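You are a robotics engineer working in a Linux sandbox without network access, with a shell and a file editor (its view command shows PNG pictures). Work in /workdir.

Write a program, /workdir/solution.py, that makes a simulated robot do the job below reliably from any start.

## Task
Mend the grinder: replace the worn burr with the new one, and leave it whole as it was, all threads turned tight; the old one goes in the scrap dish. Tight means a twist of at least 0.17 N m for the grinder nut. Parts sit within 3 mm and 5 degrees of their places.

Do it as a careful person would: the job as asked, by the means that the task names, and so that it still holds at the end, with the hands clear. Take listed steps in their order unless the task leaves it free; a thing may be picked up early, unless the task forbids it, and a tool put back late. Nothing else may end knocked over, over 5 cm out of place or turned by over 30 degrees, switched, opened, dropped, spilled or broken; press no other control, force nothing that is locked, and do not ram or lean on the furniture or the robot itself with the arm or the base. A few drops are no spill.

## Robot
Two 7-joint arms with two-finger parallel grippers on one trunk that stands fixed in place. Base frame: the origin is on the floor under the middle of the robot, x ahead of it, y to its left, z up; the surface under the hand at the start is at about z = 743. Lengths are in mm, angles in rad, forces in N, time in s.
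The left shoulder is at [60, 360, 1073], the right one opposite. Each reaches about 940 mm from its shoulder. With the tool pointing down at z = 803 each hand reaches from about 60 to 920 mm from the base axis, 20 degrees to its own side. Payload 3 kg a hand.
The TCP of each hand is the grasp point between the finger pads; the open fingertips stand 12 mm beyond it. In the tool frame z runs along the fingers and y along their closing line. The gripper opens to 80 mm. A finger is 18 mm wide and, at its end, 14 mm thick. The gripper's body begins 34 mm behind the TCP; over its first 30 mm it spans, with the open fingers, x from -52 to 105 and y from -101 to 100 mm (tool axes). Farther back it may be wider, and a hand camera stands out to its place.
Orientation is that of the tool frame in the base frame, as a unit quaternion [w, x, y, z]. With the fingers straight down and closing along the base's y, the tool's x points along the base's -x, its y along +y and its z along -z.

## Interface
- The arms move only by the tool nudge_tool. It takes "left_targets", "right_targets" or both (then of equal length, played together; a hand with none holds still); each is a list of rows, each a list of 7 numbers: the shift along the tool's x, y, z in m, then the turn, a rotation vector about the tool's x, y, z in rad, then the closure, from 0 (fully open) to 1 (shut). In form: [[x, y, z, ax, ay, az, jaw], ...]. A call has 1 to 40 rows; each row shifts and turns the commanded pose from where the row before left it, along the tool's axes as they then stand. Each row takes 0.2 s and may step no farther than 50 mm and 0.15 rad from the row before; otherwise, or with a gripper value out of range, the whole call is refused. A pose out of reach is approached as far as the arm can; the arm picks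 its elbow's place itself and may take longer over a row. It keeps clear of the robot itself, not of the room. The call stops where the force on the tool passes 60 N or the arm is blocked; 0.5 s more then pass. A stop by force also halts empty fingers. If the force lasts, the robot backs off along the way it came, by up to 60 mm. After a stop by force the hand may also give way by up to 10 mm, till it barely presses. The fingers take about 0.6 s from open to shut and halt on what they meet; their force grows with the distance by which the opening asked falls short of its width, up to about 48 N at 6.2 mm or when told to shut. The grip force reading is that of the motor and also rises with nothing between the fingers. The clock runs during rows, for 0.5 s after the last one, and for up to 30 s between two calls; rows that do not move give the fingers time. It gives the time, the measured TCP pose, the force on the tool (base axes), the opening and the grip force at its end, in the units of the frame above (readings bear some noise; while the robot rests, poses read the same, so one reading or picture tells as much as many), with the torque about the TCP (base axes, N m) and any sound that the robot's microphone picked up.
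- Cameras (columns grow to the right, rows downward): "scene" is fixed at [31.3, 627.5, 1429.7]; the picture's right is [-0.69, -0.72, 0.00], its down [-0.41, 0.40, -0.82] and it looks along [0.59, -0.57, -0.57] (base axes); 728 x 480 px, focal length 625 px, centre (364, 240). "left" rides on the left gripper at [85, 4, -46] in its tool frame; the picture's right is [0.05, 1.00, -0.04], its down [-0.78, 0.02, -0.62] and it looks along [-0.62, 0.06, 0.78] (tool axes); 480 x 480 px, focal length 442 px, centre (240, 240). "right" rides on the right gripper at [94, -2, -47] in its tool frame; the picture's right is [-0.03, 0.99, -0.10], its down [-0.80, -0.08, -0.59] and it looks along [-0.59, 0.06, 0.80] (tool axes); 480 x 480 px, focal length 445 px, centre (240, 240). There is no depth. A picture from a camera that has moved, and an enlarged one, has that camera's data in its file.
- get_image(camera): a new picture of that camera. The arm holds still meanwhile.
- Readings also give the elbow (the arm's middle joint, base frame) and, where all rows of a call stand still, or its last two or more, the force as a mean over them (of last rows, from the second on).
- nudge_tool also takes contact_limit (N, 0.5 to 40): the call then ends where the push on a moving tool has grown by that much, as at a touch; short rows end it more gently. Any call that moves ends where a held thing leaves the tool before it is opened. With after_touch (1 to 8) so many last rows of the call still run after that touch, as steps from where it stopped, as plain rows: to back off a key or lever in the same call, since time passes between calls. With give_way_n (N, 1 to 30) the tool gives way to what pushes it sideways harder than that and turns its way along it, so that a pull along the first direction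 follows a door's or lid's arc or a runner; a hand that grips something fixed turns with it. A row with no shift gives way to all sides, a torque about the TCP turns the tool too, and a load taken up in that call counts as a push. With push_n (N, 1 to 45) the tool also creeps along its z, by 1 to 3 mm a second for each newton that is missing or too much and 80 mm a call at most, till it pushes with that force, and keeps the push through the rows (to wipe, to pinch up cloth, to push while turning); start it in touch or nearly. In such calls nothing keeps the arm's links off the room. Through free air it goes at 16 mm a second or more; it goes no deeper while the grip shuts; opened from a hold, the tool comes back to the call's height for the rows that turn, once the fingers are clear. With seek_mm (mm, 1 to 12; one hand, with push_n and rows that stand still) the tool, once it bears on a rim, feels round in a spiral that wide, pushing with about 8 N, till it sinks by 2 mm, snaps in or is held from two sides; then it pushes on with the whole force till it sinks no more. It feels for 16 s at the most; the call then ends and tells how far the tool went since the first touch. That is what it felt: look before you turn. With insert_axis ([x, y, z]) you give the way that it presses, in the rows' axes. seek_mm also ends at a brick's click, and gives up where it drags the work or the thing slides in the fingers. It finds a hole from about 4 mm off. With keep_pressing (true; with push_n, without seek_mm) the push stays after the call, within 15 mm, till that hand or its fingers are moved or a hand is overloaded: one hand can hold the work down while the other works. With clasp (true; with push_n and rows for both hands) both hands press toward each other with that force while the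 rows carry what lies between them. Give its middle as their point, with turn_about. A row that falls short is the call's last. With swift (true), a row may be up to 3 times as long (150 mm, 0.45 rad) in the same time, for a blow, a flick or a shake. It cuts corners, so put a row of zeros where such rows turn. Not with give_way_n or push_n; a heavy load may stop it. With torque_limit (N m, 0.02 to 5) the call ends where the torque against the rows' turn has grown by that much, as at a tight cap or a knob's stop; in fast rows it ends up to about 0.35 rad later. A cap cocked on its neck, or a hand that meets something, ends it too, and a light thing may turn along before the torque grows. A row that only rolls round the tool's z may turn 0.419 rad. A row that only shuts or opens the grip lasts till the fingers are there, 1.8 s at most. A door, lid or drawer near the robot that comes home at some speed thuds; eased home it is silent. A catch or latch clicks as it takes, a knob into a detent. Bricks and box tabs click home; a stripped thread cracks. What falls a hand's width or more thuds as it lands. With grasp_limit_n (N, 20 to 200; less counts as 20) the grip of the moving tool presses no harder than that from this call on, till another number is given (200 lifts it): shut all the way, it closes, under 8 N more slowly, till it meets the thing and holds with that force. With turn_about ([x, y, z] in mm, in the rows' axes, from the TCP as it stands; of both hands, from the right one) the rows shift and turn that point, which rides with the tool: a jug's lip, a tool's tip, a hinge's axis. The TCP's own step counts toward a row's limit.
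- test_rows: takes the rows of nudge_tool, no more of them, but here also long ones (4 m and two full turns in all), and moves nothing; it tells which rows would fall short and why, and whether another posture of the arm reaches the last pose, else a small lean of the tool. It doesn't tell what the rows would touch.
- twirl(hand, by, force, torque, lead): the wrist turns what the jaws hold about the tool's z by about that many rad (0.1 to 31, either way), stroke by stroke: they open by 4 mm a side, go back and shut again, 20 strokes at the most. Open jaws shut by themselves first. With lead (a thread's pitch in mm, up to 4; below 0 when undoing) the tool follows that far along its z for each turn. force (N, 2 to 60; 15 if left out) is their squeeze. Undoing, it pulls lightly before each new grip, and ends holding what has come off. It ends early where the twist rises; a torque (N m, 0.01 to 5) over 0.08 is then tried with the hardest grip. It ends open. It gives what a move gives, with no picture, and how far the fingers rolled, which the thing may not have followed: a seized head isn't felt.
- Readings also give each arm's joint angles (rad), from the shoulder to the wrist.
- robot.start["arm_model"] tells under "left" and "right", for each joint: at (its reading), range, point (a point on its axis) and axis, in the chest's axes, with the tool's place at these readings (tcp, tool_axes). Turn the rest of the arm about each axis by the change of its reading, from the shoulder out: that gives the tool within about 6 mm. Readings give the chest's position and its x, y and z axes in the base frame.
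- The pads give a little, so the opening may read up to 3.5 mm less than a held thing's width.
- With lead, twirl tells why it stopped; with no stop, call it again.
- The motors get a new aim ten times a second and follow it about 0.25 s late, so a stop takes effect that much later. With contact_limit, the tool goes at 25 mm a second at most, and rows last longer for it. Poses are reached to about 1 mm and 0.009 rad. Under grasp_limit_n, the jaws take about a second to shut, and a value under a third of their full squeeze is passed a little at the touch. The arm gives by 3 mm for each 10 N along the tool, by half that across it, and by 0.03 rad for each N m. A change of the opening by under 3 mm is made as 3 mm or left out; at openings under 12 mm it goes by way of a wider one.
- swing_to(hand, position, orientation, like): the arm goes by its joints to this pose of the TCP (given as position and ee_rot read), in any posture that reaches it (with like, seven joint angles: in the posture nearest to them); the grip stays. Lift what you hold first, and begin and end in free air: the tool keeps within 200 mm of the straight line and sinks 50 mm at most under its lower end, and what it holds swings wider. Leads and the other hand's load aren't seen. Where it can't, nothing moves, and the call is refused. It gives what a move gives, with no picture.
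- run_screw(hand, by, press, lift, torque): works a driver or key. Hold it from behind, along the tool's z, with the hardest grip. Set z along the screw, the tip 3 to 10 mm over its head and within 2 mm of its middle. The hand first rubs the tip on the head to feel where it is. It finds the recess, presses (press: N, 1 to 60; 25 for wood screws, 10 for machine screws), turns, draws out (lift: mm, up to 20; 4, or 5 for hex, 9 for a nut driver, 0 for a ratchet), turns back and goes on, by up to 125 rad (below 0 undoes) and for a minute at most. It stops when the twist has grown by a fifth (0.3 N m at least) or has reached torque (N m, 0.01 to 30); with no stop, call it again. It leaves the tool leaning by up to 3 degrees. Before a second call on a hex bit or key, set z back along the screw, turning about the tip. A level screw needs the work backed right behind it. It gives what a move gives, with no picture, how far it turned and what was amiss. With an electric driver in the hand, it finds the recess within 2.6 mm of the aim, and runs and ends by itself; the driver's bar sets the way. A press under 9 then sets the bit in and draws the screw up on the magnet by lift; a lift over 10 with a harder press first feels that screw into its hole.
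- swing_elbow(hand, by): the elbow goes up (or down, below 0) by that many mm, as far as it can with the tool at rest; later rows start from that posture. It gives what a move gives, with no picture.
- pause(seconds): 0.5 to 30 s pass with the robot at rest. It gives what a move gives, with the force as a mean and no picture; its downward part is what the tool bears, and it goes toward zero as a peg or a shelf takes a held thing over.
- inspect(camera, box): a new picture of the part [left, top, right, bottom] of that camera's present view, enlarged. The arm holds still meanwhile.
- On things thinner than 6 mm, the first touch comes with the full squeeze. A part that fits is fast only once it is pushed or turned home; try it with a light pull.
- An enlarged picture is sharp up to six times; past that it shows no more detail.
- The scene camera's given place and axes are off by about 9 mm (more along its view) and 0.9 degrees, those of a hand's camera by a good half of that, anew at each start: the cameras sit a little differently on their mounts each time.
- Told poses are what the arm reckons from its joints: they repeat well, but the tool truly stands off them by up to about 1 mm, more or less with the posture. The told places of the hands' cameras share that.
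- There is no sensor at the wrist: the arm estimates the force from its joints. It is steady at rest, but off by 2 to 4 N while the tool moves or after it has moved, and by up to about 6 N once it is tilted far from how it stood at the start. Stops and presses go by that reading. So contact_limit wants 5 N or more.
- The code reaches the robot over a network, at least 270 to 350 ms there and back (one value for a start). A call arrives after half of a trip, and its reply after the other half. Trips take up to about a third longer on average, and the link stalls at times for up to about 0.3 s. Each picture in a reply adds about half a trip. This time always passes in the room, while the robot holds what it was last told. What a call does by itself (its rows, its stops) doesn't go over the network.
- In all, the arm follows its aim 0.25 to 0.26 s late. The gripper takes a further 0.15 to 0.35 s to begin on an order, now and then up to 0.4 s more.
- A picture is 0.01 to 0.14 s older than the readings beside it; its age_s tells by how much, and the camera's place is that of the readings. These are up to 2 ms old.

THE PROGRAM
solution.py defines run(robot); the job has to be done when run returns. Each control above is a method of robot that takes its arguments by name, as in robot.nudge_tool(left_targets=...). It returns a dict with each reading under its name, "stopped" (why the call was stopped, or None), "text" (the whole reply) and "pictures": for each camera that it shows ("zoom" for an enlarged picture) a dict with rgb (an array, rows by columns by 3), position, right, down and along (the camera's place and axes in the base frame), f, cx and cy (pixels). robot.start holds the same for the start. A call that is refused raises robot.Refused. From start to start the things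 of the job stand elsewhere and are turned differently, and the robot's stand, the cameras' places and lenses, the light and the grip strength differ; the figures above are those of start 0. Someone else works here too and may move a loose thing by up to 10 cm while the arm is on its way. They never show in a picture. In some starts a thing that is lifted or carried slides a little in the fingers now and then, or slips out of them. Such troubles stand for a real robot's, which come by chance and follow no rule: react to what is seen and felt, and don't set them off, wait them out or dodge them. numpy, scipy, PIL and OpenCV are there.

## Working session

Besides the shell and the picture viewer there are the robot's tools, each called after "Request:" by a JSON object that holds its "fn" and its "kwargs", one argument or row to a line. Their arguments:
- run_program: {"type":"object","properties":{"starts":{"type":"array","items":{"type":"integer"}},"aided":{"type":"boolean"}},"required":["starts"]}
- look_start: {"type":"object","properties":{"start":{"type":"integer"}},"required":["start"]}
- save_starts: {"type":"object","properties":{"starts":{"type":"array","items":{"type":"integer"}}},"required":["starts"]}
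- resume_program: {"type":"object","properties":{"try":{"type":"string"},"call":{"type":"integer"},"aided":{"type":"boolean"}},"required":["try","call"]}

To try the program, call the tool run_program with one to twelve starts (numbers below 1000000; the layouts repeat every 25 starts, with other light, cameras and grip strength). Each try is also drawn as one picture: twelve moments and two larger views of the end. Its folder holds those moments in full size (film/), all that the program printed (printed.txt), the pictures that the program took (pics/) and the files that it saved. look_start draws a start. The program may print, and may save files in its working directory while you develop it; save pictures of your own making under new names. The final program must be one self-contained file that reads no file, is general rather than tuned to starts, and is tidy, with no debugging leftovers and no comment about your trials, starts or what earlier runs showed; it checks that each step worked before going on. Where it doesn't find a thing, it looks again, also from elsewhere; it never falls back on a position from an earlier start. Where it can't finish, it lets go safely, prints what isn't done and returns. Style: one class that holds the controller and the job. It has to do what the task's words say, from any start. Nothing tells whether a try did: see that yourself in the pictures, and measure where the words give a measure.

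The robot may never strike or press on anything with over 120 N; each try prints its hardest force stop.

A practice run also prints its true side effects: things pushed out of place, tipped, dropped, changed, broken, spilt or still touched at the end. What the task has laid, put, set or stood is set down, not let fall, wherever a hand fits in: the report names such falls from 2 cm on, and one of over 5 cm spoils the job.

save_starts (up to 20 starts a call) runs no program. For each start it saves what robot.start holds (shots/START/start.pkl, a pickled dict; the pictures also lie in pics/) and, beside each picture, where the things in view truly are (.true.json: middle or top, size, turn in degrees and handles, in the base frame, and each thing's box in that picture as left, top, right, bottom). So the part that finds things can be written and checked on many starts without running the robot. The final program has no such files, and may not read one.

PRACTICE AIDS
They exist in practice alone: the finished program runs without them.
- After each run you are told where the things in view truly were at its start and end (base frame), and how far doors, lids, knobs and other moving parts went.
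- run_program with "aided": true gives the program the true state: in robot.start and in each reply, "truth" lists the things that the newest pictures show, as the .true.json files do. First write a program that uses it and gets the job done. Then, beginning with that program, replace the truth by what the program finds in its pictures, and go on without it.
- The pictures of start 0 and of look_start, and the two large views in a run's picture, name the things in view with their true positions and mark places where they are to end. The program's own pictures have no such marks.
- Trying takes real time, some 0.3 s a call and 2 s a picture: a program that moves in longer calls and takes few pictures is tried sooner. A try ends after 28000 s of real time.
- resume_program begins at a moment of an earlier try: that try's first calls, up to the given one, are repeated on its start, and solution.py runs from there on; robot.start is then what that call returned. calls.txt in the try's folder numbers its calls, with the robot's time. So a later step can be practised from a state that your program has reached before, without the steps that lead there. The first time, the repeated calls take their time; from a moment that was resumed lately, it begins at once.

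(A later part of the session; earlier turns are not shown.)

```bash
cd /workdir && cat src/40_room.py src/60_handling.py
```

```text
    # ---------------------------------------------------------------- the map of the room

    def unfold(self, view, image, height=0):
        """An image laid on the map at a height over the table, and the cells that it shows past the fingers."""
        pixels, shown, _ = self.project(view, np.dstack([MAP, np.full(MAP.shape[:2], self.table + height)]))
        gap = view.opening / 2 - 13
        tips = self.project(view, view.at + np.array([[20, -gap, 18], [20, gap, 18]]) @ view.axes.T)[0]
        shown &= (pixels[..., 1] < tips[:, 1].min()) | ((pixels[..., 0] > tips[0, 0]) & (pixels[..., 0] < tips[1, 0]))
        return cv2.remap(image, pixels.astype(np.float32), None, cv2.INTER_LINEAR), shown

    def bare_table(self, views, middle):
        """The stretch without edges around a point, and the edges that border it."""
        seen, rough = np.zeros((2, *MAP.shape[:2]), bool)
        for view in views:
            gaps, shown = self.unfold(view, view.gaps.min(0))
            seen |= shown
            rough |= shown & (gaps < 3)
        patches = ndimage.label(rough)[0]
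        rough &= np.bincount(patches.ravel())[patches] * CELL ** 2 > 400
        bare = inset(~main_patch(inset(seen & ~rough) > 12, middle)) < 15
        return bare, rough & (inset(~bare) < 4)

    def map_table(self, views, middle):
        """The table is the rectangle round the bare stretch; the leaflets lean on the wall at its far side."""
        bare, border = self.bare_table(views, middle)
        ahead, leftward = (compass((np.arange(-55, 55.1, 0.5) + turn) * DEG)[:, :2] for turn in (0, 90))
        within, around = MAP[bare][::20], MAP[border]
        far, near, left = (np.array([bounding_line(within @ way, around @ way) for way in ways]).T
                           for ways in (ahead, -ahead, leftward))
        best = np.argmax(far[0] + 2 * near[0] + left[0])
        beyond, past_leaflet = (MAP @ ahead[way] - far[1, way] for way in (best, far[0].argmax()))
        sideways = MAP @ leftward[best]
        self.top = ((beyond < 5) & (beyond > np.percentile(beyond[bare], 0.5) - 6)
                    & (sideways < sideways[bare].max() + 4) & (sideways > sideways[bare].min() - 100))
        self.ground = np.clip(1.5 * np.maximum(beyond, past_leaflet * ~bare), 0, 290).astype(np.float32)
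        self.table_tint = np.median(np.concatenate(
            [tint[shown & bare] for tint, shown in (self.unfold(view, view.tint) for view in views)]), 0)

    def spot_dishes(self, views):
        """Note the dishes in the views: the scrap dish is red, the other one green. Names those that show whole."""
        whole = []
        seen, red, green = np.zeros((3, *MAP.shape[:2]), bool)
        for view in views:
            tint, shown = self.unfold(view, view.tint - self.table_tint.astype(np.float32), DISH_RIM)
            seen |= shown
            red |= shown & (tint[..., 0] > 0.3) & (tint[..., 1] < 0.45 * tint[..., 0])
            green |= shown & (tint[..., 0] < -0.08) & (tint[..., 1] - tint[..., 0] > 0.25)
        for name, colour in (('scrap dish', red), ('spares dish', green)):
            depth = inset(ndimage.binary_fill_holes(inset(~(colour & (inset(~self.top) < 12))) < 3))
            if depth.max() < 18:
                continue
            patches = ndimage.label(depth > 9)[0]
            patch = inset(patches != patches.flat[depth.argmax()]) < 7
            middle, sides, angle = cv2.minAreaRect(MAP[patch].astype(np.float32))
            if inset(seen)[patch].min() > 4 and 80 < min(sides) and max(sides) < 125:
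                whole.append(name)
            if name in whole or name not in self.dishes:
                self.dishes[name] = SimpleNamespace(middle=np.array([*middle, self.table]),
                                                    half=np.array(sides) / 2, angle=angle * DEG)
        return whole

    def skin(self, part):
        return part.base + self.scale * part.shape.skin @ frame_around(part.axis).T

    @staticmethod
    def depth_in(dish, points):
        """How far inside a dish's outline points lie."""
        sides = compass(dish.angle + np.array([0, 90 * DEG]))[:, :2]
        return (dish.half - np.abs((points[..., :2] - dish.middle[:2]) @ sides.T)).min(-1)

    def floor_under(self, point):
        return self.table + DISH_FLOOR * any(self.depth_in(dish, point) > 0 for dish in self.dishes.values())

    def heights(self, margin, without=(), hand='right'):
        """How high things stand over the table on each cell of the map, widened by a margin."""
        heights = self.ground.copy()
        for dish in self.dishes.values():
            depth = self.depth_in(dish, MAP)
            heights[depth > 0] = DISH_RIM
            heights[depth > 6] = DISH_FLOOR
        clouds = [self.skin(part) for name, part in self.things.items() if name not in without]
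        if self.steadying is not None and hand == 'right':
            clouds.append(hand_points(self.steadying, FULL_OPENING))
        for points in clouds:
            np.maximum.at(heights, cells(points), points[:, 2] - self.table)
        return cv2.dilate(heights, cv2.getStructuringElement(cv2.MORPH_ELLIPSE, (2 * (margin // CELL) + 1,) * 2))

    def clearance(self, points, heights):
        return (points[:, 2] - self.table - heights[cells(points)]).min()

    def arm_points(self, hand_pose):
        """Points of the right wrist and forearm, with the elbow up and swung to either side."""
        shoulder = np.add(self.state['chest position'], self.robot.start['arm_model']['right']['point'][0])
        along, behind, clouds = tool_axes(*hand_pose[3:])[:, 2], backed(hand_pose, HAND_LENGTH)[:3], []
        for swing in (-30 * DEG, 0, 30 * DEG):
            wrist = behind
            for _ in range(3):
                stretch, ahead = np.linalg.norm(wrist - shoulder), unit(wrist - shoulder)
                cosine = (stretch ** 2 + FOREARM_LENGTH ** 2 - UPPER_ARM_LENGTH ** 2) / (2 * stretch * FOREARM_LENGTH)
                elbow_axis = rotation(ahead * swing) @ unit(np.cross(UP, ahead))
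                forearm = rotation(elbow_axis * (np.arccos(min(cosine, 1)) + FOREARM_KINK)) @ ahead
                joint = unit(np.cross(forearm, along))
                wrist = behind - WRIST_OFFSET * np.cross(along, joint)
            clouds += [wrist + points @ [np.cross(way, joint), joint, way]
                       for points, way in ((WRIST, along), (FOREARM, forearm))]
        return np.concatenate(clouds)

    def arm_room(self, hand_pose, heights):
        """The clearance of the right wrist and forearm at a pose, and as the hand backs off from it."""
        return self.clearance(np.r_[self.arm_points(hand_pose), self.arm_points(backed(hand_pose))], heights)

    def envelope(self, hand_pose, hand):
        """Points of a hand and what goes with it, lowered by the room that they are given."""
        if hand == 'left':
            return hand_points(hand_pose, FULL_OPENING) - UP * HEADROOM['hand']
        load = self.held
        points = np.r_[hand_points(hand_pose, load.width if load else FULL_OPENING), self.arm_points(hand_pose)]
        points -= UP * HEADROOM['hand']
        return np.r_[points, self.skin(self.carried(hand_pose))[::5] - UP * HEADROOM[load.kind]] if load else points

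    def route(self, stops, hand):
        """Poses, a row apart, that lead through the stops and over whatever stands in the way."""
        heights = self.heights(16, hand=hand)
        path = [self.here(hand)]
        for stop in stops:
            change = stop - path[-1]
            count = np.ceil(max(np.linalg.norm(change[:3]) / 10, np.hypot(*change[3:]) / 0.05, 1))
            path += list(np.linspace(path[-1], stop, int(count) + 1)[1:])
        path = np.array(path)
        needed = path[:, 2] + [max(0, -self.clearance(self.envelope(between, hand), heights)) for between in path]
        places = np.arange(len(path))
        lifted = path.copy()
        lifted[:, 2] = (needed - 16 * np.abs(places - places[:, None])).max(1)
        path = np.r_[path[:1], lifted, path[-1:]]
        change = np.diff(path, axis=0)
        times = np.r_[0, np.cumsum(np.maximum(np.linalg.norm(change[:, :3], axis=1) / (130 if self.held else 190),
                                              np.hypot(change[:, 3], change[:, 4]) / 0.62) + 1e-6)]
        moments = np.linspace(0, times[-1], int(times[-1] / ROW_TIME) + 2)[1:]
        return np.stack([np.interp(moments, times, column) for column in path.T], 1)

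    def follow(self, path, hand):
        """Go along a route: briskly at first, and by feel from where it leads down among the things."""
        lows = np.array([self.envelope(each, hand)[:, 2].min() for each in (self.here(hand), *path)]) - self.table
        first = np.argmax(np.r_[(np.diff(lows) < -2) & (lows[1:] < 140), True])
        self.go(*path[:first], hand=hand)
        self.go(*path[first:], hand=hand, speed=25, contact_limit=15)

    def travel(self, goal, hand='right', then=()):
        """Go to a pose in free air, provided that the poses to be taken from there are in reach too;
        a wrist that is bent backward needs some travel to spare."""
        start = self.here(hand)
        bearing, distance = self.from_shoulder(hand, goal)
        easy = np.r_[(goal[:3] - compass(bearing) * (distance - 500))[:2], max(start[2], goal[2])]
        then = [*then, *(each + (0, 0, 0, 0, 7 * DEG) for each in then[:1] if each[4] > 95 * DEG)]
        for stops in ([goal], [pose(easy, *start[3:]), pose(easy, *goal[3:]), goal]):
            path = self.route(stops, hand)
            if self.in_reach([*path[::len(path) // 24 + 2], goal, *then], hand):
                self.follow(path, hand)
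                return True
        return False

    def headings(self, point, dip, step=15):
        """The headings in which the right arm can hold its hand at a point without winding itself up."""
        low, high = (np.interp(dip, [46 * DEG, 90 * DEG], ends) for ends in ([30, 90], [325, 350]))
        return self.from_shoulder('right', point)[0] + np.arange(low, high + 1, step) * DEG

    def strain(self, hand_pose, hand='right'):
        """How awkward a pose is for the arm: wound up, stretched or cramped."""
        bearing, _ = self.from_shoulder(hand, hand_pose)
        wound = SIDE[hand] * (hand_pose[3] - bearing) / DEG - np.interp(hand_pose[4] / DEG, [35, 90], [60, 180])
        wrist = backed(hand_pose, HAND_LENGTH)
        stretch = np.hypot(self.from_shoulder(hand, wrist)[1], wrist[2] - self.state['chest position'][2])
        return abs(wound) / 60 + max(0, (stretch - 710) / 45) ** 2 + max(0, (400 - stretch) / 45) ** 2

    # ---------------------------------------------------------------- handling parts

    def carried(self, hand_pose):
        """Where the held part would be with the hand at a pose."""
        axes = tool_axes(*hand_pose[3:])
        return self.righted(self.part(self.held.kind, hand_pose[:3] + axes @ self.held.base, axes @ self.held.axis))

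    def check_hold(self):
        if 'left the tool' in (self.state['stopped'] or '') or self.state['right_opening'] < 0.6 * self.held.width:
            name, self.held = self.held.name, None
            self.lost[name] = self.measured('right')[0]
            self.dropped.add(name)
            raise LookupError(f'the {name} slipped out of the fingers')

    def width(self, kind):
        return 2 * SHAPES[kind].radius * self.scale

    def gape(self, kind):
        """The opening at which the fingers pass on both sides of a part."""
        return min(self.width(kind) + 12, FULL_OPENING)

    @staticmethod
    def rest_cost(kind, lean):
        """How bad it is to let a part go at a lean: upright is best, and on its side is half way there."""
        lean = np.arccos(np.cos(lean)) / DEG
        rests = {0: 0, 90: 9, 180: 0 if kind == 'burr' else 18}
        nearest = min(rests, key=lambda rest: abs(rest - lean))
        return rests[nearest] + (abs(lean - nearest) / 13) ** 2

    def grasps(self, name, dips):
        """Poses in which the fingers fit round a part, each with a cost. A burr on the shaft is taken a little
        short of its middle, which keeps the camera off the shaft."""
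        part = self.things[name]
        near, far = (self.heights(margin, [name]) for margin in (4, 14))
        on_end = abs(part.axis[2]) > np.cos(15 * DEG)
        slack = {'burr': 12, 'nut': 4}.get(part.kind, 8) if on_end else 8
        short = 3.5 * (part.kind == 'burr' and self.on_shaft(part))
        for level, extra in [(GRASP[part.kind], 0)] + [(BARREL_COLLAR, 2.5)] * (part.kind == 'barrel'):
            point = part.base + part.axis * self.scale * (level if part.axis[2] > -0.5 else part.shape.height - level)
            for dip in dips:
                headings = self.headings(point, dip)
                if not on_end:
                    along = np.arctan2(part.axis[1], part.axis[0]) + np.pi * np.arange(-1, 4)
                    headings = along[(along > headings[0]) & (along < headings[-1])]
                for heading in headings:
                    grasp = pose(point - short * compass(heading), heading, dip)
                    way_in = [hand_points(backed(grasp, back), self.gape(part.kind)) for back in (0, 7, 15, 40, 75)]
                    lift = max(0, 2.5 - self.clearance(np.concatenate(way_in), near))
                    palm = way_in[0][2 * len(FINGER):] + UP * lift
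                    grasp[2] += lift
                    if lift <= slack and self.distance_to(part, palm).min() > 1.5 and self.arm_room(grasp, far) > 0:
                        crowded = self.clearance(palm, far) < 3
                        yield self.strain(grasp) + 0.25 * lift + crowded + extra, grasp

    def best(self, options):
        """The cheapest poses among pairs of a cost and a pose. When a step drags on, others get their turn."""
        ranked = sorted(options, key=lambda option: option[0] + self.whim * self.dice.random())
        return [option[1] for option in ranked[:20]]

    def pick(self, name, dips, cost=lambda grasp: 4 * grasp[4]):
        """Take hold of a part in the best way that fits. Tells whether there was one."""
        self.opening['right'] = self.gape(self.things[name].kind)
        for grasp in self.best((own + cost(grasp), grasp) for own, grasp in self.grasps(name, dips)):
            if self.travel(backed(grasp), then=[grasp]):
                self.close_on(name, grasp)
                self.hold(name)
                return True
        return False

    def drift(self, name):
        """Look at a part that the hand is on its way to. Gives how far it is from where it was thought to be."""
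        part = self.things[name]
        before = self.middle(part)
        if self.on_shaft(part):
            self.check_stack()
        elif not self.spot(self.look(), [part], 16):
            raise LookupError(f'the {name} is not where it was')
        if np.linalg.norm(self.middle(part) - before) > 6:
            raise LookupError(f'the {name} has shifted')
        return self.middle(part) - before

    def close_on(self, name, grasp):
        """From just before a grasp: go in with an eye on the part, and shut the fingers."""
        part = self.things[name]
        grasp = shifted(grasp, self.drift(name))
        self.go(backed(grasp, 22 + part.shape.radius), speed=60)
        if not self.on_shaft(part):
            grasp = shifted(grasp, self.drift(name))
        if self.creep(grasp) > 2 and self.creep(grasp) > 3:
            raise LookupError(f'the hand met something on its way to the {name}')
        if not 0.7 * self.width(part.kind) < self.grip(0) < self.width(part.kind) + 4:
            raise LookupError(f'the fingers missed the {name}')

    def hold(self, name):
        """From now on the part rides with the hand, centred between the fingers."""
        part, (at, axes) = self.things.pop(name), self.measured('right')
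        base, axis = (part.base - at) @ axes, part.axis @ axes
        self.held = SimpleNamespace(name=name, kind=part.kind, width=self.state['right_opening'],
                                    base=base * (1, 0, 1), axis=unit(axis * (1, 0, 1)))

    def let_go(self, part):
        """Open the fingers, note where the part should have come to rest, and draw back."""
        name, self.held = self.held.name, None
        self.things[name] = part
        self.dropped.discard(name)
        if name == 'barrel' and self.upright(part):
            self.ease_off_barrel()
        self.grip(self.gape(part.kind))
        self.go(backed(self.here()), speed=70)

    def ease_off_barrel(self):
        """A pad can wedge in the barrel's waist. A short stroke downward, with the fingers barely open, frees it."""
        self.grip(self.state['right_opening'] + 7)
        start = self.here()
        room = self.clearance(hand_points(start, self.opening['right']), self.heights(2, ['barrel']))
        self.go(shifted(start, -UP * np.clip(room, 0, 6)), start, speed=30)

    def over_shaft(self, height, heading, dip):
        """The pose that has the middle of the held part's underside on the shaft's axis, at a height."""
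        return pose(self.things['foot'].base + UP * height - tool_axes(heading, dip) @ self.held.base, heading, dip)

    def shaft_top(self):
        return SHAPES['foot'].height * self.scale

    def lift_off(self):
        """Draw the held part straight up, till it is well clear of the shaft."""
        start = self.here()
        rise = self.table + self.shaft_top() + HEADROOM[self.held.kind] - self.skin(self.carried(start))[:, 2].min()
        self.go(shifted(start, UP * max(rise, 0)), speed=60)

    def free_spots(self):
        """Places on the bare table where a part is in nobody's way, each with a cost."""
        foot = self.things['foot'].base
        edge, room = inset(self.top), inset(self.heights(2) <= self.ground + 4)
        offsets = MAP - foot[:2]
        lane = self.side_heading()
        behind, beside = offsets @ -compass(lane)[:2], np.abs(offsets @ compass(lane + 90 * DEG)[:2])
        tall = self.held.kind == 'barrel'
        in_lane = (behind > 0) & (behind < (400 if tall else 230)) & (beside < (170 if tall else 150))
        reach = self.from_shoulder('right', MAP)[1]
        cost = (np.linalg.norm(MAP - self.here()[:2], axis=2) / 150 + np.maximum(0, 140 - edge) / 30
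                + np.maximum(0, 115 - room) / 30 + np.maximum(0, np.abs(reach - 560) - 120) / 25 + 8 * in_lane
                + 4 * (behind < 40) + 4 * (np.linalg.norm(offsets, axis=2) < 180))
        cost[(edge < 55) | (room < 55)] = np.inf
        cost, places = cost[::15, ::15].ravel(), MAP[::15, ::15].reshape(-1, 2)
        return [(cost[i], np.array([*places[i], self.table])) for i in np.argsort(cost)[:10] if np.isfinite(cost[i])]

    def lies_awry(self, part):
        """Whether a part lies with its top pointing where the wrist cannot turn to stand it up."""
        blind = compass(self.from_shoulder('right', part.base)[0] + 40 * DEG)
        return abs(part.axis[2]) < 0.75 and part.axis @ blind > 0.2

    def releases(self, spots):
        """Poses from which the held part can be set down on one of the spots, each with a cost."""
        near, far = self.heights(4), self.heights(14)
        start, dips = self.here(), {}
        for dip in [start[4], *ALL_DIPS]:
            part, points = self.carried(pose(UP, 0, dip)), hand_points(pose(UP, 0, dip), FULL_OPENING)
            if self.skin(part)[:, 2].min() < points[:, 2].min() + 8:
                dips[dip] = self.rest_cost(part.kind, np.arccos(part.axis[2].clip(-1, 1)))
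        for dip in sorted(dips, key=dips.get)[:8]:
            for spot_cost, spot in spots:
                for heading in self.headings(spot, dip, 20):
                    release = pose(spot, heading, dip)
                    part = self.carried(release)
                    release[:3] += self.resting(part.kind, spot, part.axis).base - part.base
                    points = hand_points(release, self.gape(part.kind))
                    way_out = np.r_[points, points + backed(release)[:3] - release[:3]]
                    drop = max(0, 2 - self.clearance(way_out, near))
                    release[2] += drop
                    if drop < 10 and self.arm_room(release, far) > 0:
                        crowded = self.clearance(way_out + UP * drop, far) < 1
                        yield (spot_cost + dips[dip] + self.strain(release) + 0.4 * drop + 2 * crowded
                               + 5 * self.lies_awry(part) + abs(heading - start[3]) / 4), release

    def set_down(self, spots):
        """Carry the held part to the best of the spots and lower it till it rests there."""
        for release in self.best(self.releases(spots)):
            if self.travel(shifted(release, UP * HEADROOM[self.held.kind]), then=[release, backed(release)]):
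                if self.creep(shifted(release, -UP * 2), limit=7) > 6:
                    self.creep(shifted(release, -UP * 2), limit=7)
                part = self.carried(self.here())
                axis = UP if self.upright(part, 35 if part.kind == 'burr' else 12) else part.axis
                return self.let_go(self.resting(part.kind, self.middle(part), axis))
        raise LookupError(f'there is no room to set the {self.held.name} down')

    def hover(self, heading):
        """Bring the held part over the shaft, upright. Gives the dip at which the hand can go down from there."""
        kind, dip = self.held.kind, self.here()[4]
        low_dip = min(dip, SHAFT_DIPS[kind][-1])
        seat = self.over_shaft(SEAT[kind] * self.scale, heading, low_dip)
        if not self.travel(self.over_shaft(self.shaft_top() + HEADROOM[kind], heading, dip), then=[seat]):
            raise LookupError('the shaft is out of reach')
        if abs(self.state['right_opening'] - self.held.width) > 3:
            raise LookupError(f'the {self.held.name} slid in the fingers')
        if dip > 80 * DEG:
            self.check_stack()
        return low_dip

    def refusal(self, trouble):
        """The held part does not go into its place. If that happens twice, it is taken to be upside down."""
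        self.refusals += 1
        if self.refusals % 2 == 0 and self.held.kind != 'burr':
            self.held.base = self.held.base + self.held.axis * SHAPES[self.held.kind].height * self.scale
            self.held.axis = -self.held.axis
        return LookupError(f'the {self.held.name} {trouble}')

    def slide_on(self):
        """Lower the held part down the shaft into its place, feeling round where it catches."""
        kind, foot = self.held.kind, self.things['foot']
        heading = self.from_shoulder('right', foot.base)[0] + np.pi if kind == 'head' else self.side_heading()
        dip, seat = self.hover(heading), SEAT[kind] * self.scale
        threaded = self.over_shaft(self.shaft_top() - 25, heading, self.here()[4])
        if not self.feel_down(threaded, 1.8 if kind == 'head' else 5):
            raise self.refusal('does not go onto the shaft')
        if kind != 'head':
            self.creep(self.over_shaft(seat + 40, heading, dip), limit=12)
        part = self.carried(self.here())
        sag = part.base[2] - self.skin(part)[:, 2].min()
        home = self.over_shaft(seat + sag - 2.5, heading, dip)
        if not self.feel_down(home, 1.8, 16 if kind == 'burr' else 6):
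            raise self.refusal('sticks on the shaft')
        self.let_go(self.part(kind, foot.base + UP * seat))

    def feel_down(self, goal, spread, slack=6):
        """Lower the hand; where its load catches, lift it a little and try beside. Tells whether it got down."""
        if self.creep(goal, limit=8) < slack:
            return True
        ways = goal[3] + np.array([0, 180, 90, 270]) * DEG
        for offset in [0 * UP, *spread * compass(ways), *1.5 * spread * compass(ways + 45 * DEG), 0 * UP]:
            above, aim = shifted(self.here(), UP * 3), shifted(goal, offset)
            self.go(above, np.r_[aim[:2], above[2], aim[3:]], speed=25)
            if self.creep(aim, limit=8) < slack:
                return True
        return False

    def side_heading(self):
        """The heading in which the right hand best gets at the bottom of the shaft."""
        foot = self.things['foot'].base
        heights = self.heights(8, [name for name, part in self.things.items() if self.on_shaft(part)])

        def cost(heading):
            low = pose(foot + UP * 36, heading, SHAFT_DIPS['burr'][0])
            points = np.concatenate([hand_points(backed(low, back), FULL_OPENING) for back in (0, 40, BACK_OFF)])
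            return self.strain(low) + max(0, 4 - self.clearance(points, heights), 4 - self.arm_room(low, heights))

        return min(self.headings(foot, SHAFT_DIPS['burr'][0], 5), key=cost)
```

```bash
cd /workdir && cat src/70_nut.py src/80_job.py src/99_run.py
```

```text
    # ---------------------------------------------------------------- the nut

    def steady(self):
        """Take the barrel's waist with the left hand and press the grinder onto the table."""
        barrel = self.things['barrel']
        waist = barrel.base + UP * GRASP['barrel'] * self.scale
        self.travel(self.view_pose(waist, 300, 60, 40))
        self.check_stack()
        heights = self.heights(8, [name for name, part in self.things.items() if self.on_shaft(part)], 'left')

        def cost(hold):
            points = np.concatenate([hand_points(backed(hold, back), FULL_OPENING) for back in (0, 30, 60, 90)])
            return self.strain(hold, 'left') + max(0, 13 - self.clearance(points, heights)) + 10 * hold[4]

        bearing = self.from_shoulder('left', waist)[0]
        holds = [pose(waist, bearing - turn * DEG, dip * DEG) for turn in range(30, 111, 8) for dip in (3, 8)]
        self.opening['left'] = FULL_OPENING
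        for hold in sorted(holds, key=cost)[:6]:
            if self.travel(backed(hold, 90), 'left', then=[hold]):
                break
        else:
            raise RuntimeError('the left hand cannot reach the grinder')
        self.steadying = backed(hold, 90)
        self.check_stack(6)
        hold[:2] = barrel.base[:2]
        self.steadying = hold
        self.go(backed(hold, 50), hand='left', speed=60)
        if self.creep(hold, hand='left') > 3 and self.creep(hold, hand='left') > 3:
            raise LookupError('the left hand met something on its way to the barrel')
        if self.grip(0, 'left') < 0.6 * self.width('barrel'):
            raise LookupError('the left hand missed the barrel')
        down = (-UP @ self.aim['left'][1]).round(3).tolist()
        self.nudge('left', [[0.] * 6 + [1.]] * 10, push_n=24, insert_axis=down, keep_pressing=True)

    def stop_steadying(self):
        """The fingers open while they still press down, so that they cannot drag the grinder along."""
        if self.steadying is not None:
            self.grip(self.state['left_opening'] + 8, 'left')
            self.aim['left'] = self.measured('left')
            self.grip(FULL_OPENING, 'left')
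            self.go(shifted(backed(self.here('left'), 90), UP * 15), hand='left', speed=70)
            self.steadying = None
            self.travel(LEFT_REST, 'left')

    @staticmethod
    def roll(angle, opening, sink=0., rows=4):
        """Rows that turn the right hand about its own axis; a positive angle tightens."""
        row = [0., 0., round(sink / rows / 1000, 4), 0., 0., round(angle / rows, 4), 1 - opening / FULL_OPENING]
        return [row] * rows

    def new_grip(self, heading):
        """Rows that open the fingers, turn them to a heading, and shut them on the nut again."""
        nut, start = self.things['nut'], self.here()
        loose = self.width('nut') + 10
        return (self.roll(0, loose, rows=1) * bool(self.opening['right'] < loose - 1)
                + self.roll(start[3] - heading, loose, start[2] - nut.base[2] - GRASP['nut']) + self.roll(0, 0, rows=1))

    def work_nut(self, rows):
        if self.nudge('right', rows):
            raise LookupError(f"turning the nut was stopped: {self.state['stopped']}")
        if self.state['right_opening'] < 0.6 * self.width('nut'):
            raise LookupError('the fingers missed the nut')

    def lag(self):
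        """How far the right hand is held below its aim."""
        return self.aim['right'][0][2] - self.measured('right')[0][2]

    def unscrew(self):
        """Undo the nut stroke by stroke, till it comes up with a light pull."""
        self.steady()
        nut = self.things['nut']
        first = self.steadying[3] + 2 * np.pi - STROKE / 2
        grasp = pose(nut.base + UP * GRASP['nut'], first)
        self.opening['right'] = self.gape('nut')
        if not self.travel(backed(grasp), then=[grasp]):
            raise LookupError('the right hand cannot reach the nut')
        self.close_on('nut', grasp)
        self.tight, rows = False, []
        highest = self.table + self.shaft_top() - NUT_CHAMFER
        for _ in range(60):
            self.work_nut(rows + self.roll(-STROKE, 0, -LEAD) + self.roll(0, 0, -3, 1))
            if self.lag() < 1.5:
                self.work_nut(self.roll(0, 0, -4, 2))
                if self.lag() < 2:
                    nut.base = np.r_[self.measured('right')[0][:2], highest + 7]
                    return self.hold('nut')
            nut.base[2] = min(nut.base[2] + LEAD, highest)
            rows = self.new_grip(first)
        raise LookupError('the nut does not come off')

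    def screw_on(self):
        """Turn the held nut onto the shaft under a light push. It is let go once a pull shows that it has caught."""
        first = self.steadying[3] + 2 * np.pi + STROKE / 2
        tip = self.over_shaft(self.shaft_top(), first, self.hover(first))
        for offset in [0 * UP, *1.6 * compass(np.array([0, 180, 60, 240, 120, 300]) * DEG)]:
            self.creep(shifted(tip, offset + UP * 12))
            self.creep(shifted(tip, offset - UP * 4), limit=8)
            self.work_nut(self.roll(0, 0, 2.5, 1) + self.roll(STROKE, 0, 1))
            self.work_nut(self.roll(0, 0, self.lag() - 3.5, 2))
            if self.lag() > 1.7:
                base = np.r_[self.things['foot'].base[:2], self.table + self.shaft_top() - NUT_CHAMFER]
                self.things['nut'], self.held = self.part('nut', base), None
                return self.tighten(first)
            self.creep(shifted(self.here(), UP * 6))
        raise self.refusal('does not catch the thread')

    def turn_down(self, first, twist):
        """Give the nut one stroke. Tells whether that was cut short because it took so much twist."""
        nut, head = self.things['nut'], self.things['head']
        self.work_nut(self.new_grip(first))
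        self.nudge('right', self.roll(STROKE, 0, LEAD, 5), torque_limit=twist)
        nut.base[2] = max(head.base[2] + head.shape.height * self.scale, nut.base[2] - LEAD)
        return 'torque' in (self.state['stopped'] or '')

    def tighten(self, first):
        """Run the nut down till it resists stroke after stroke."""
        resisted = []
        while sum(resisted[-5:]) < 4:
            if len(resisted) > 60:
                raise RuntimeError('the nut does not get tight')
            resisted.append(self.turn_down(first, TIGHT))
        self.turn_down(first, LAST_TWIST)
        self.tight = True
        self.grip(self.gape('nut'))
        self.go(backed(self.here()), speed=70)

    # ---------------------------------------------------------------- the job

    def take_off(self, name):
        """Take a part off the shaft."""
        part = self.things[name]
        if name == 'nut':
            self.unscrew()
        elif not self.pick(name, SHAFT_DIPS[part.kind]):
            raise LookupError(f'the hand does not get at the {name}')
        self.lift_off()

    def take_up(self, name):
        """Take a loose part so that it can be set down as nearly upright as may be. Tells whether the hand fitted."""
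        part = self.things[name]
        dips = ALL_DIPS[ALL_DIPS > (0 if name == 'barrel' else 30 * DEG)]

        def cost(grasp):
            lean = np.arctan2(part.axis @ compass(grasp[3]), part.axis[2])
            return min(self.rest_cost(part.kind, lean + dip - grasp[4]) for dip in dips)

        return self.pick(name, ALL_DIPS, cost)

    def make_room(self, name):
        """Move a loose neighbour away from a part."""
        middle = self.middle(self.things[name])
        gaps = {other: np.linalg.norm(self.middle(part) - middle)
                for other, part in self.things.items() if other != name and not self.on_shaft(part)}
        for other in sorted(gaps, key=gaps.get):
            if gaps[other] < 130 and self.find(other) and self.take_up(other):
                return self.put_aside()

    def take(self, name):
        if self.on_shaft(self.things[name]):
            self.take_off(name)
        elif not self.take_up(name):
            self.make_room(name)
            raise LookupError(f'the hand did not get at the {name}')

    def put_aside(self):
        self.set_down(self.free_spots())
        self.stop_steadying()

    def lay_aside(self, name):
        part = self.find(name)
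        if not self.on_shaft(part) and self.upright(part) and name not in self.dropped:
            return True
        self.take(name)
        self.put_aside()
        return False

    def scrap(self, name):
        """Where the hold that takes the part off the shaft cannot lay it flat in the dish, it goes by the table."""
        self.find_dish('scrap dish')
        part = self.find(name)
        dish = self.dishes['scrap dish']
        if self.depth_in(dish, self.middle(part)) > 20 and name not in self.dropped:
            return True
        spots = [(0, dish.middle)]
        if self.on_shaft(part):
            self.take_off(name)
            spots += [(8, spot) for _, spot in self.free_spots()[:3]]
        elif not (self.upright(part) and self.pick(name, [90 * DEG])):
            self.take(name)
        self.set_down(spots)
        return False

    def put_on(self, name):
        if name in self.things and not self.on_shaft(self.things[name]):
            self.find_stack()
        part = self.find(name)
        if self.seated(part) and (name != 'nut' or self.tight):
            return True
        ready = self.upright(part) and not self.on_shaft(part)
        if ready and name == 'nut':
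            self.steady()
        dips = BURR_DIPS if part.kind == 'burr' else SHAFT_DIPS[part.kind]
        if not ready or not self.pick(name, dips):
            self.stop_steadying()
            self.take(name)
            self.put_aside()
        elif name == 'nut':
            self.screw_on()
            self.stop_steadying()
        else:
            self.slide_on()
        return False

    def recover(self):
        """After a miss: put down what is held, and draw both hands back."""
        if self.held:
            if self.on_shaft(self.carried(self.here())):
                self.lift_off()
            self.set_down(self.free_spots())
        else:
            self.grip(max(self.state['right_opening'] + 12, 40))
            if self.here()[2] < self.table + 200:
                back = backed(self.here(), 45)
                with suppress(LookupError):
                    self.creep(back, shifted(back, UP * max(0, self.table + 160 - back[2])), limit=20)
        self.stop_steadying()

    def persist(self, step, name):
        """Repeat a step till looking shows that it is done."""
        self.refusals, misses, missed = 0, 0, False
        for attempt in range(16):
            self.whim = min(max(0, misses - 1, attempt - 5), 8)
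            try:
                if missed:
                    self.recover()
                missed = False
                if step(name):
                    return
            except (LookupError, self.robot.Refused) as miss:
                print(f'Trying again: {miss}.')
                misses, missed = misses + 1, True
        raise RuntimeError('it did not work in several tries')

    def prepare(self, name):
        """Find everything, the spare part too, before anything is taken apart."""
        self.go(LEFT_REST, hand='left')
        self.get_bearings()
        self.find_dish('scrap dish')
        self.lost[name] = self.find_dish('spares dish').middle
        self.hunt(name)
        return True

    def withdraw(self):
        """Let go of whatever is held, and take both hands clear of the work."""
        work = self.things['foot'].base if 'foot' in self.things else np.r_[WORKPLACE, self.table]
        for _ in range(4):
            try:
                self.recover()
                self.look_at(work, 480)
                return
            except (LookupError, self.robot.Refused) as miss:
                print(f'While drawing back: {miss}.')

    def mend(self):
        steps = [(self.prepare, 'new burr'), (self.lay_aside, 'nut'), (self.lay_aside, 'head'),
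                 (self.lay_aside, 'barrel'), (self.scrap, 'worn burr'), (self.put_on, 'new burr'),
                 (self.put_on, 'barrel'), (self.put_on, 'head'), (self.put_on, 'nut'), (self.scrap, 'worn burr')]
        try:
            while steps:
                self.persist(*steps[0])
                del steps[0]
            print('The grinder is mended.')
        except Exception as trouble:
            left = ', '.join(f"{step.__name__.replace('_', ' ')} the {name}" for step, name in steps)
            print(f'Giving up: {trouble}. Not done: {left}.')
        self.withdraw()


def run(robot):
    GrinderMender(robot).mend()
```

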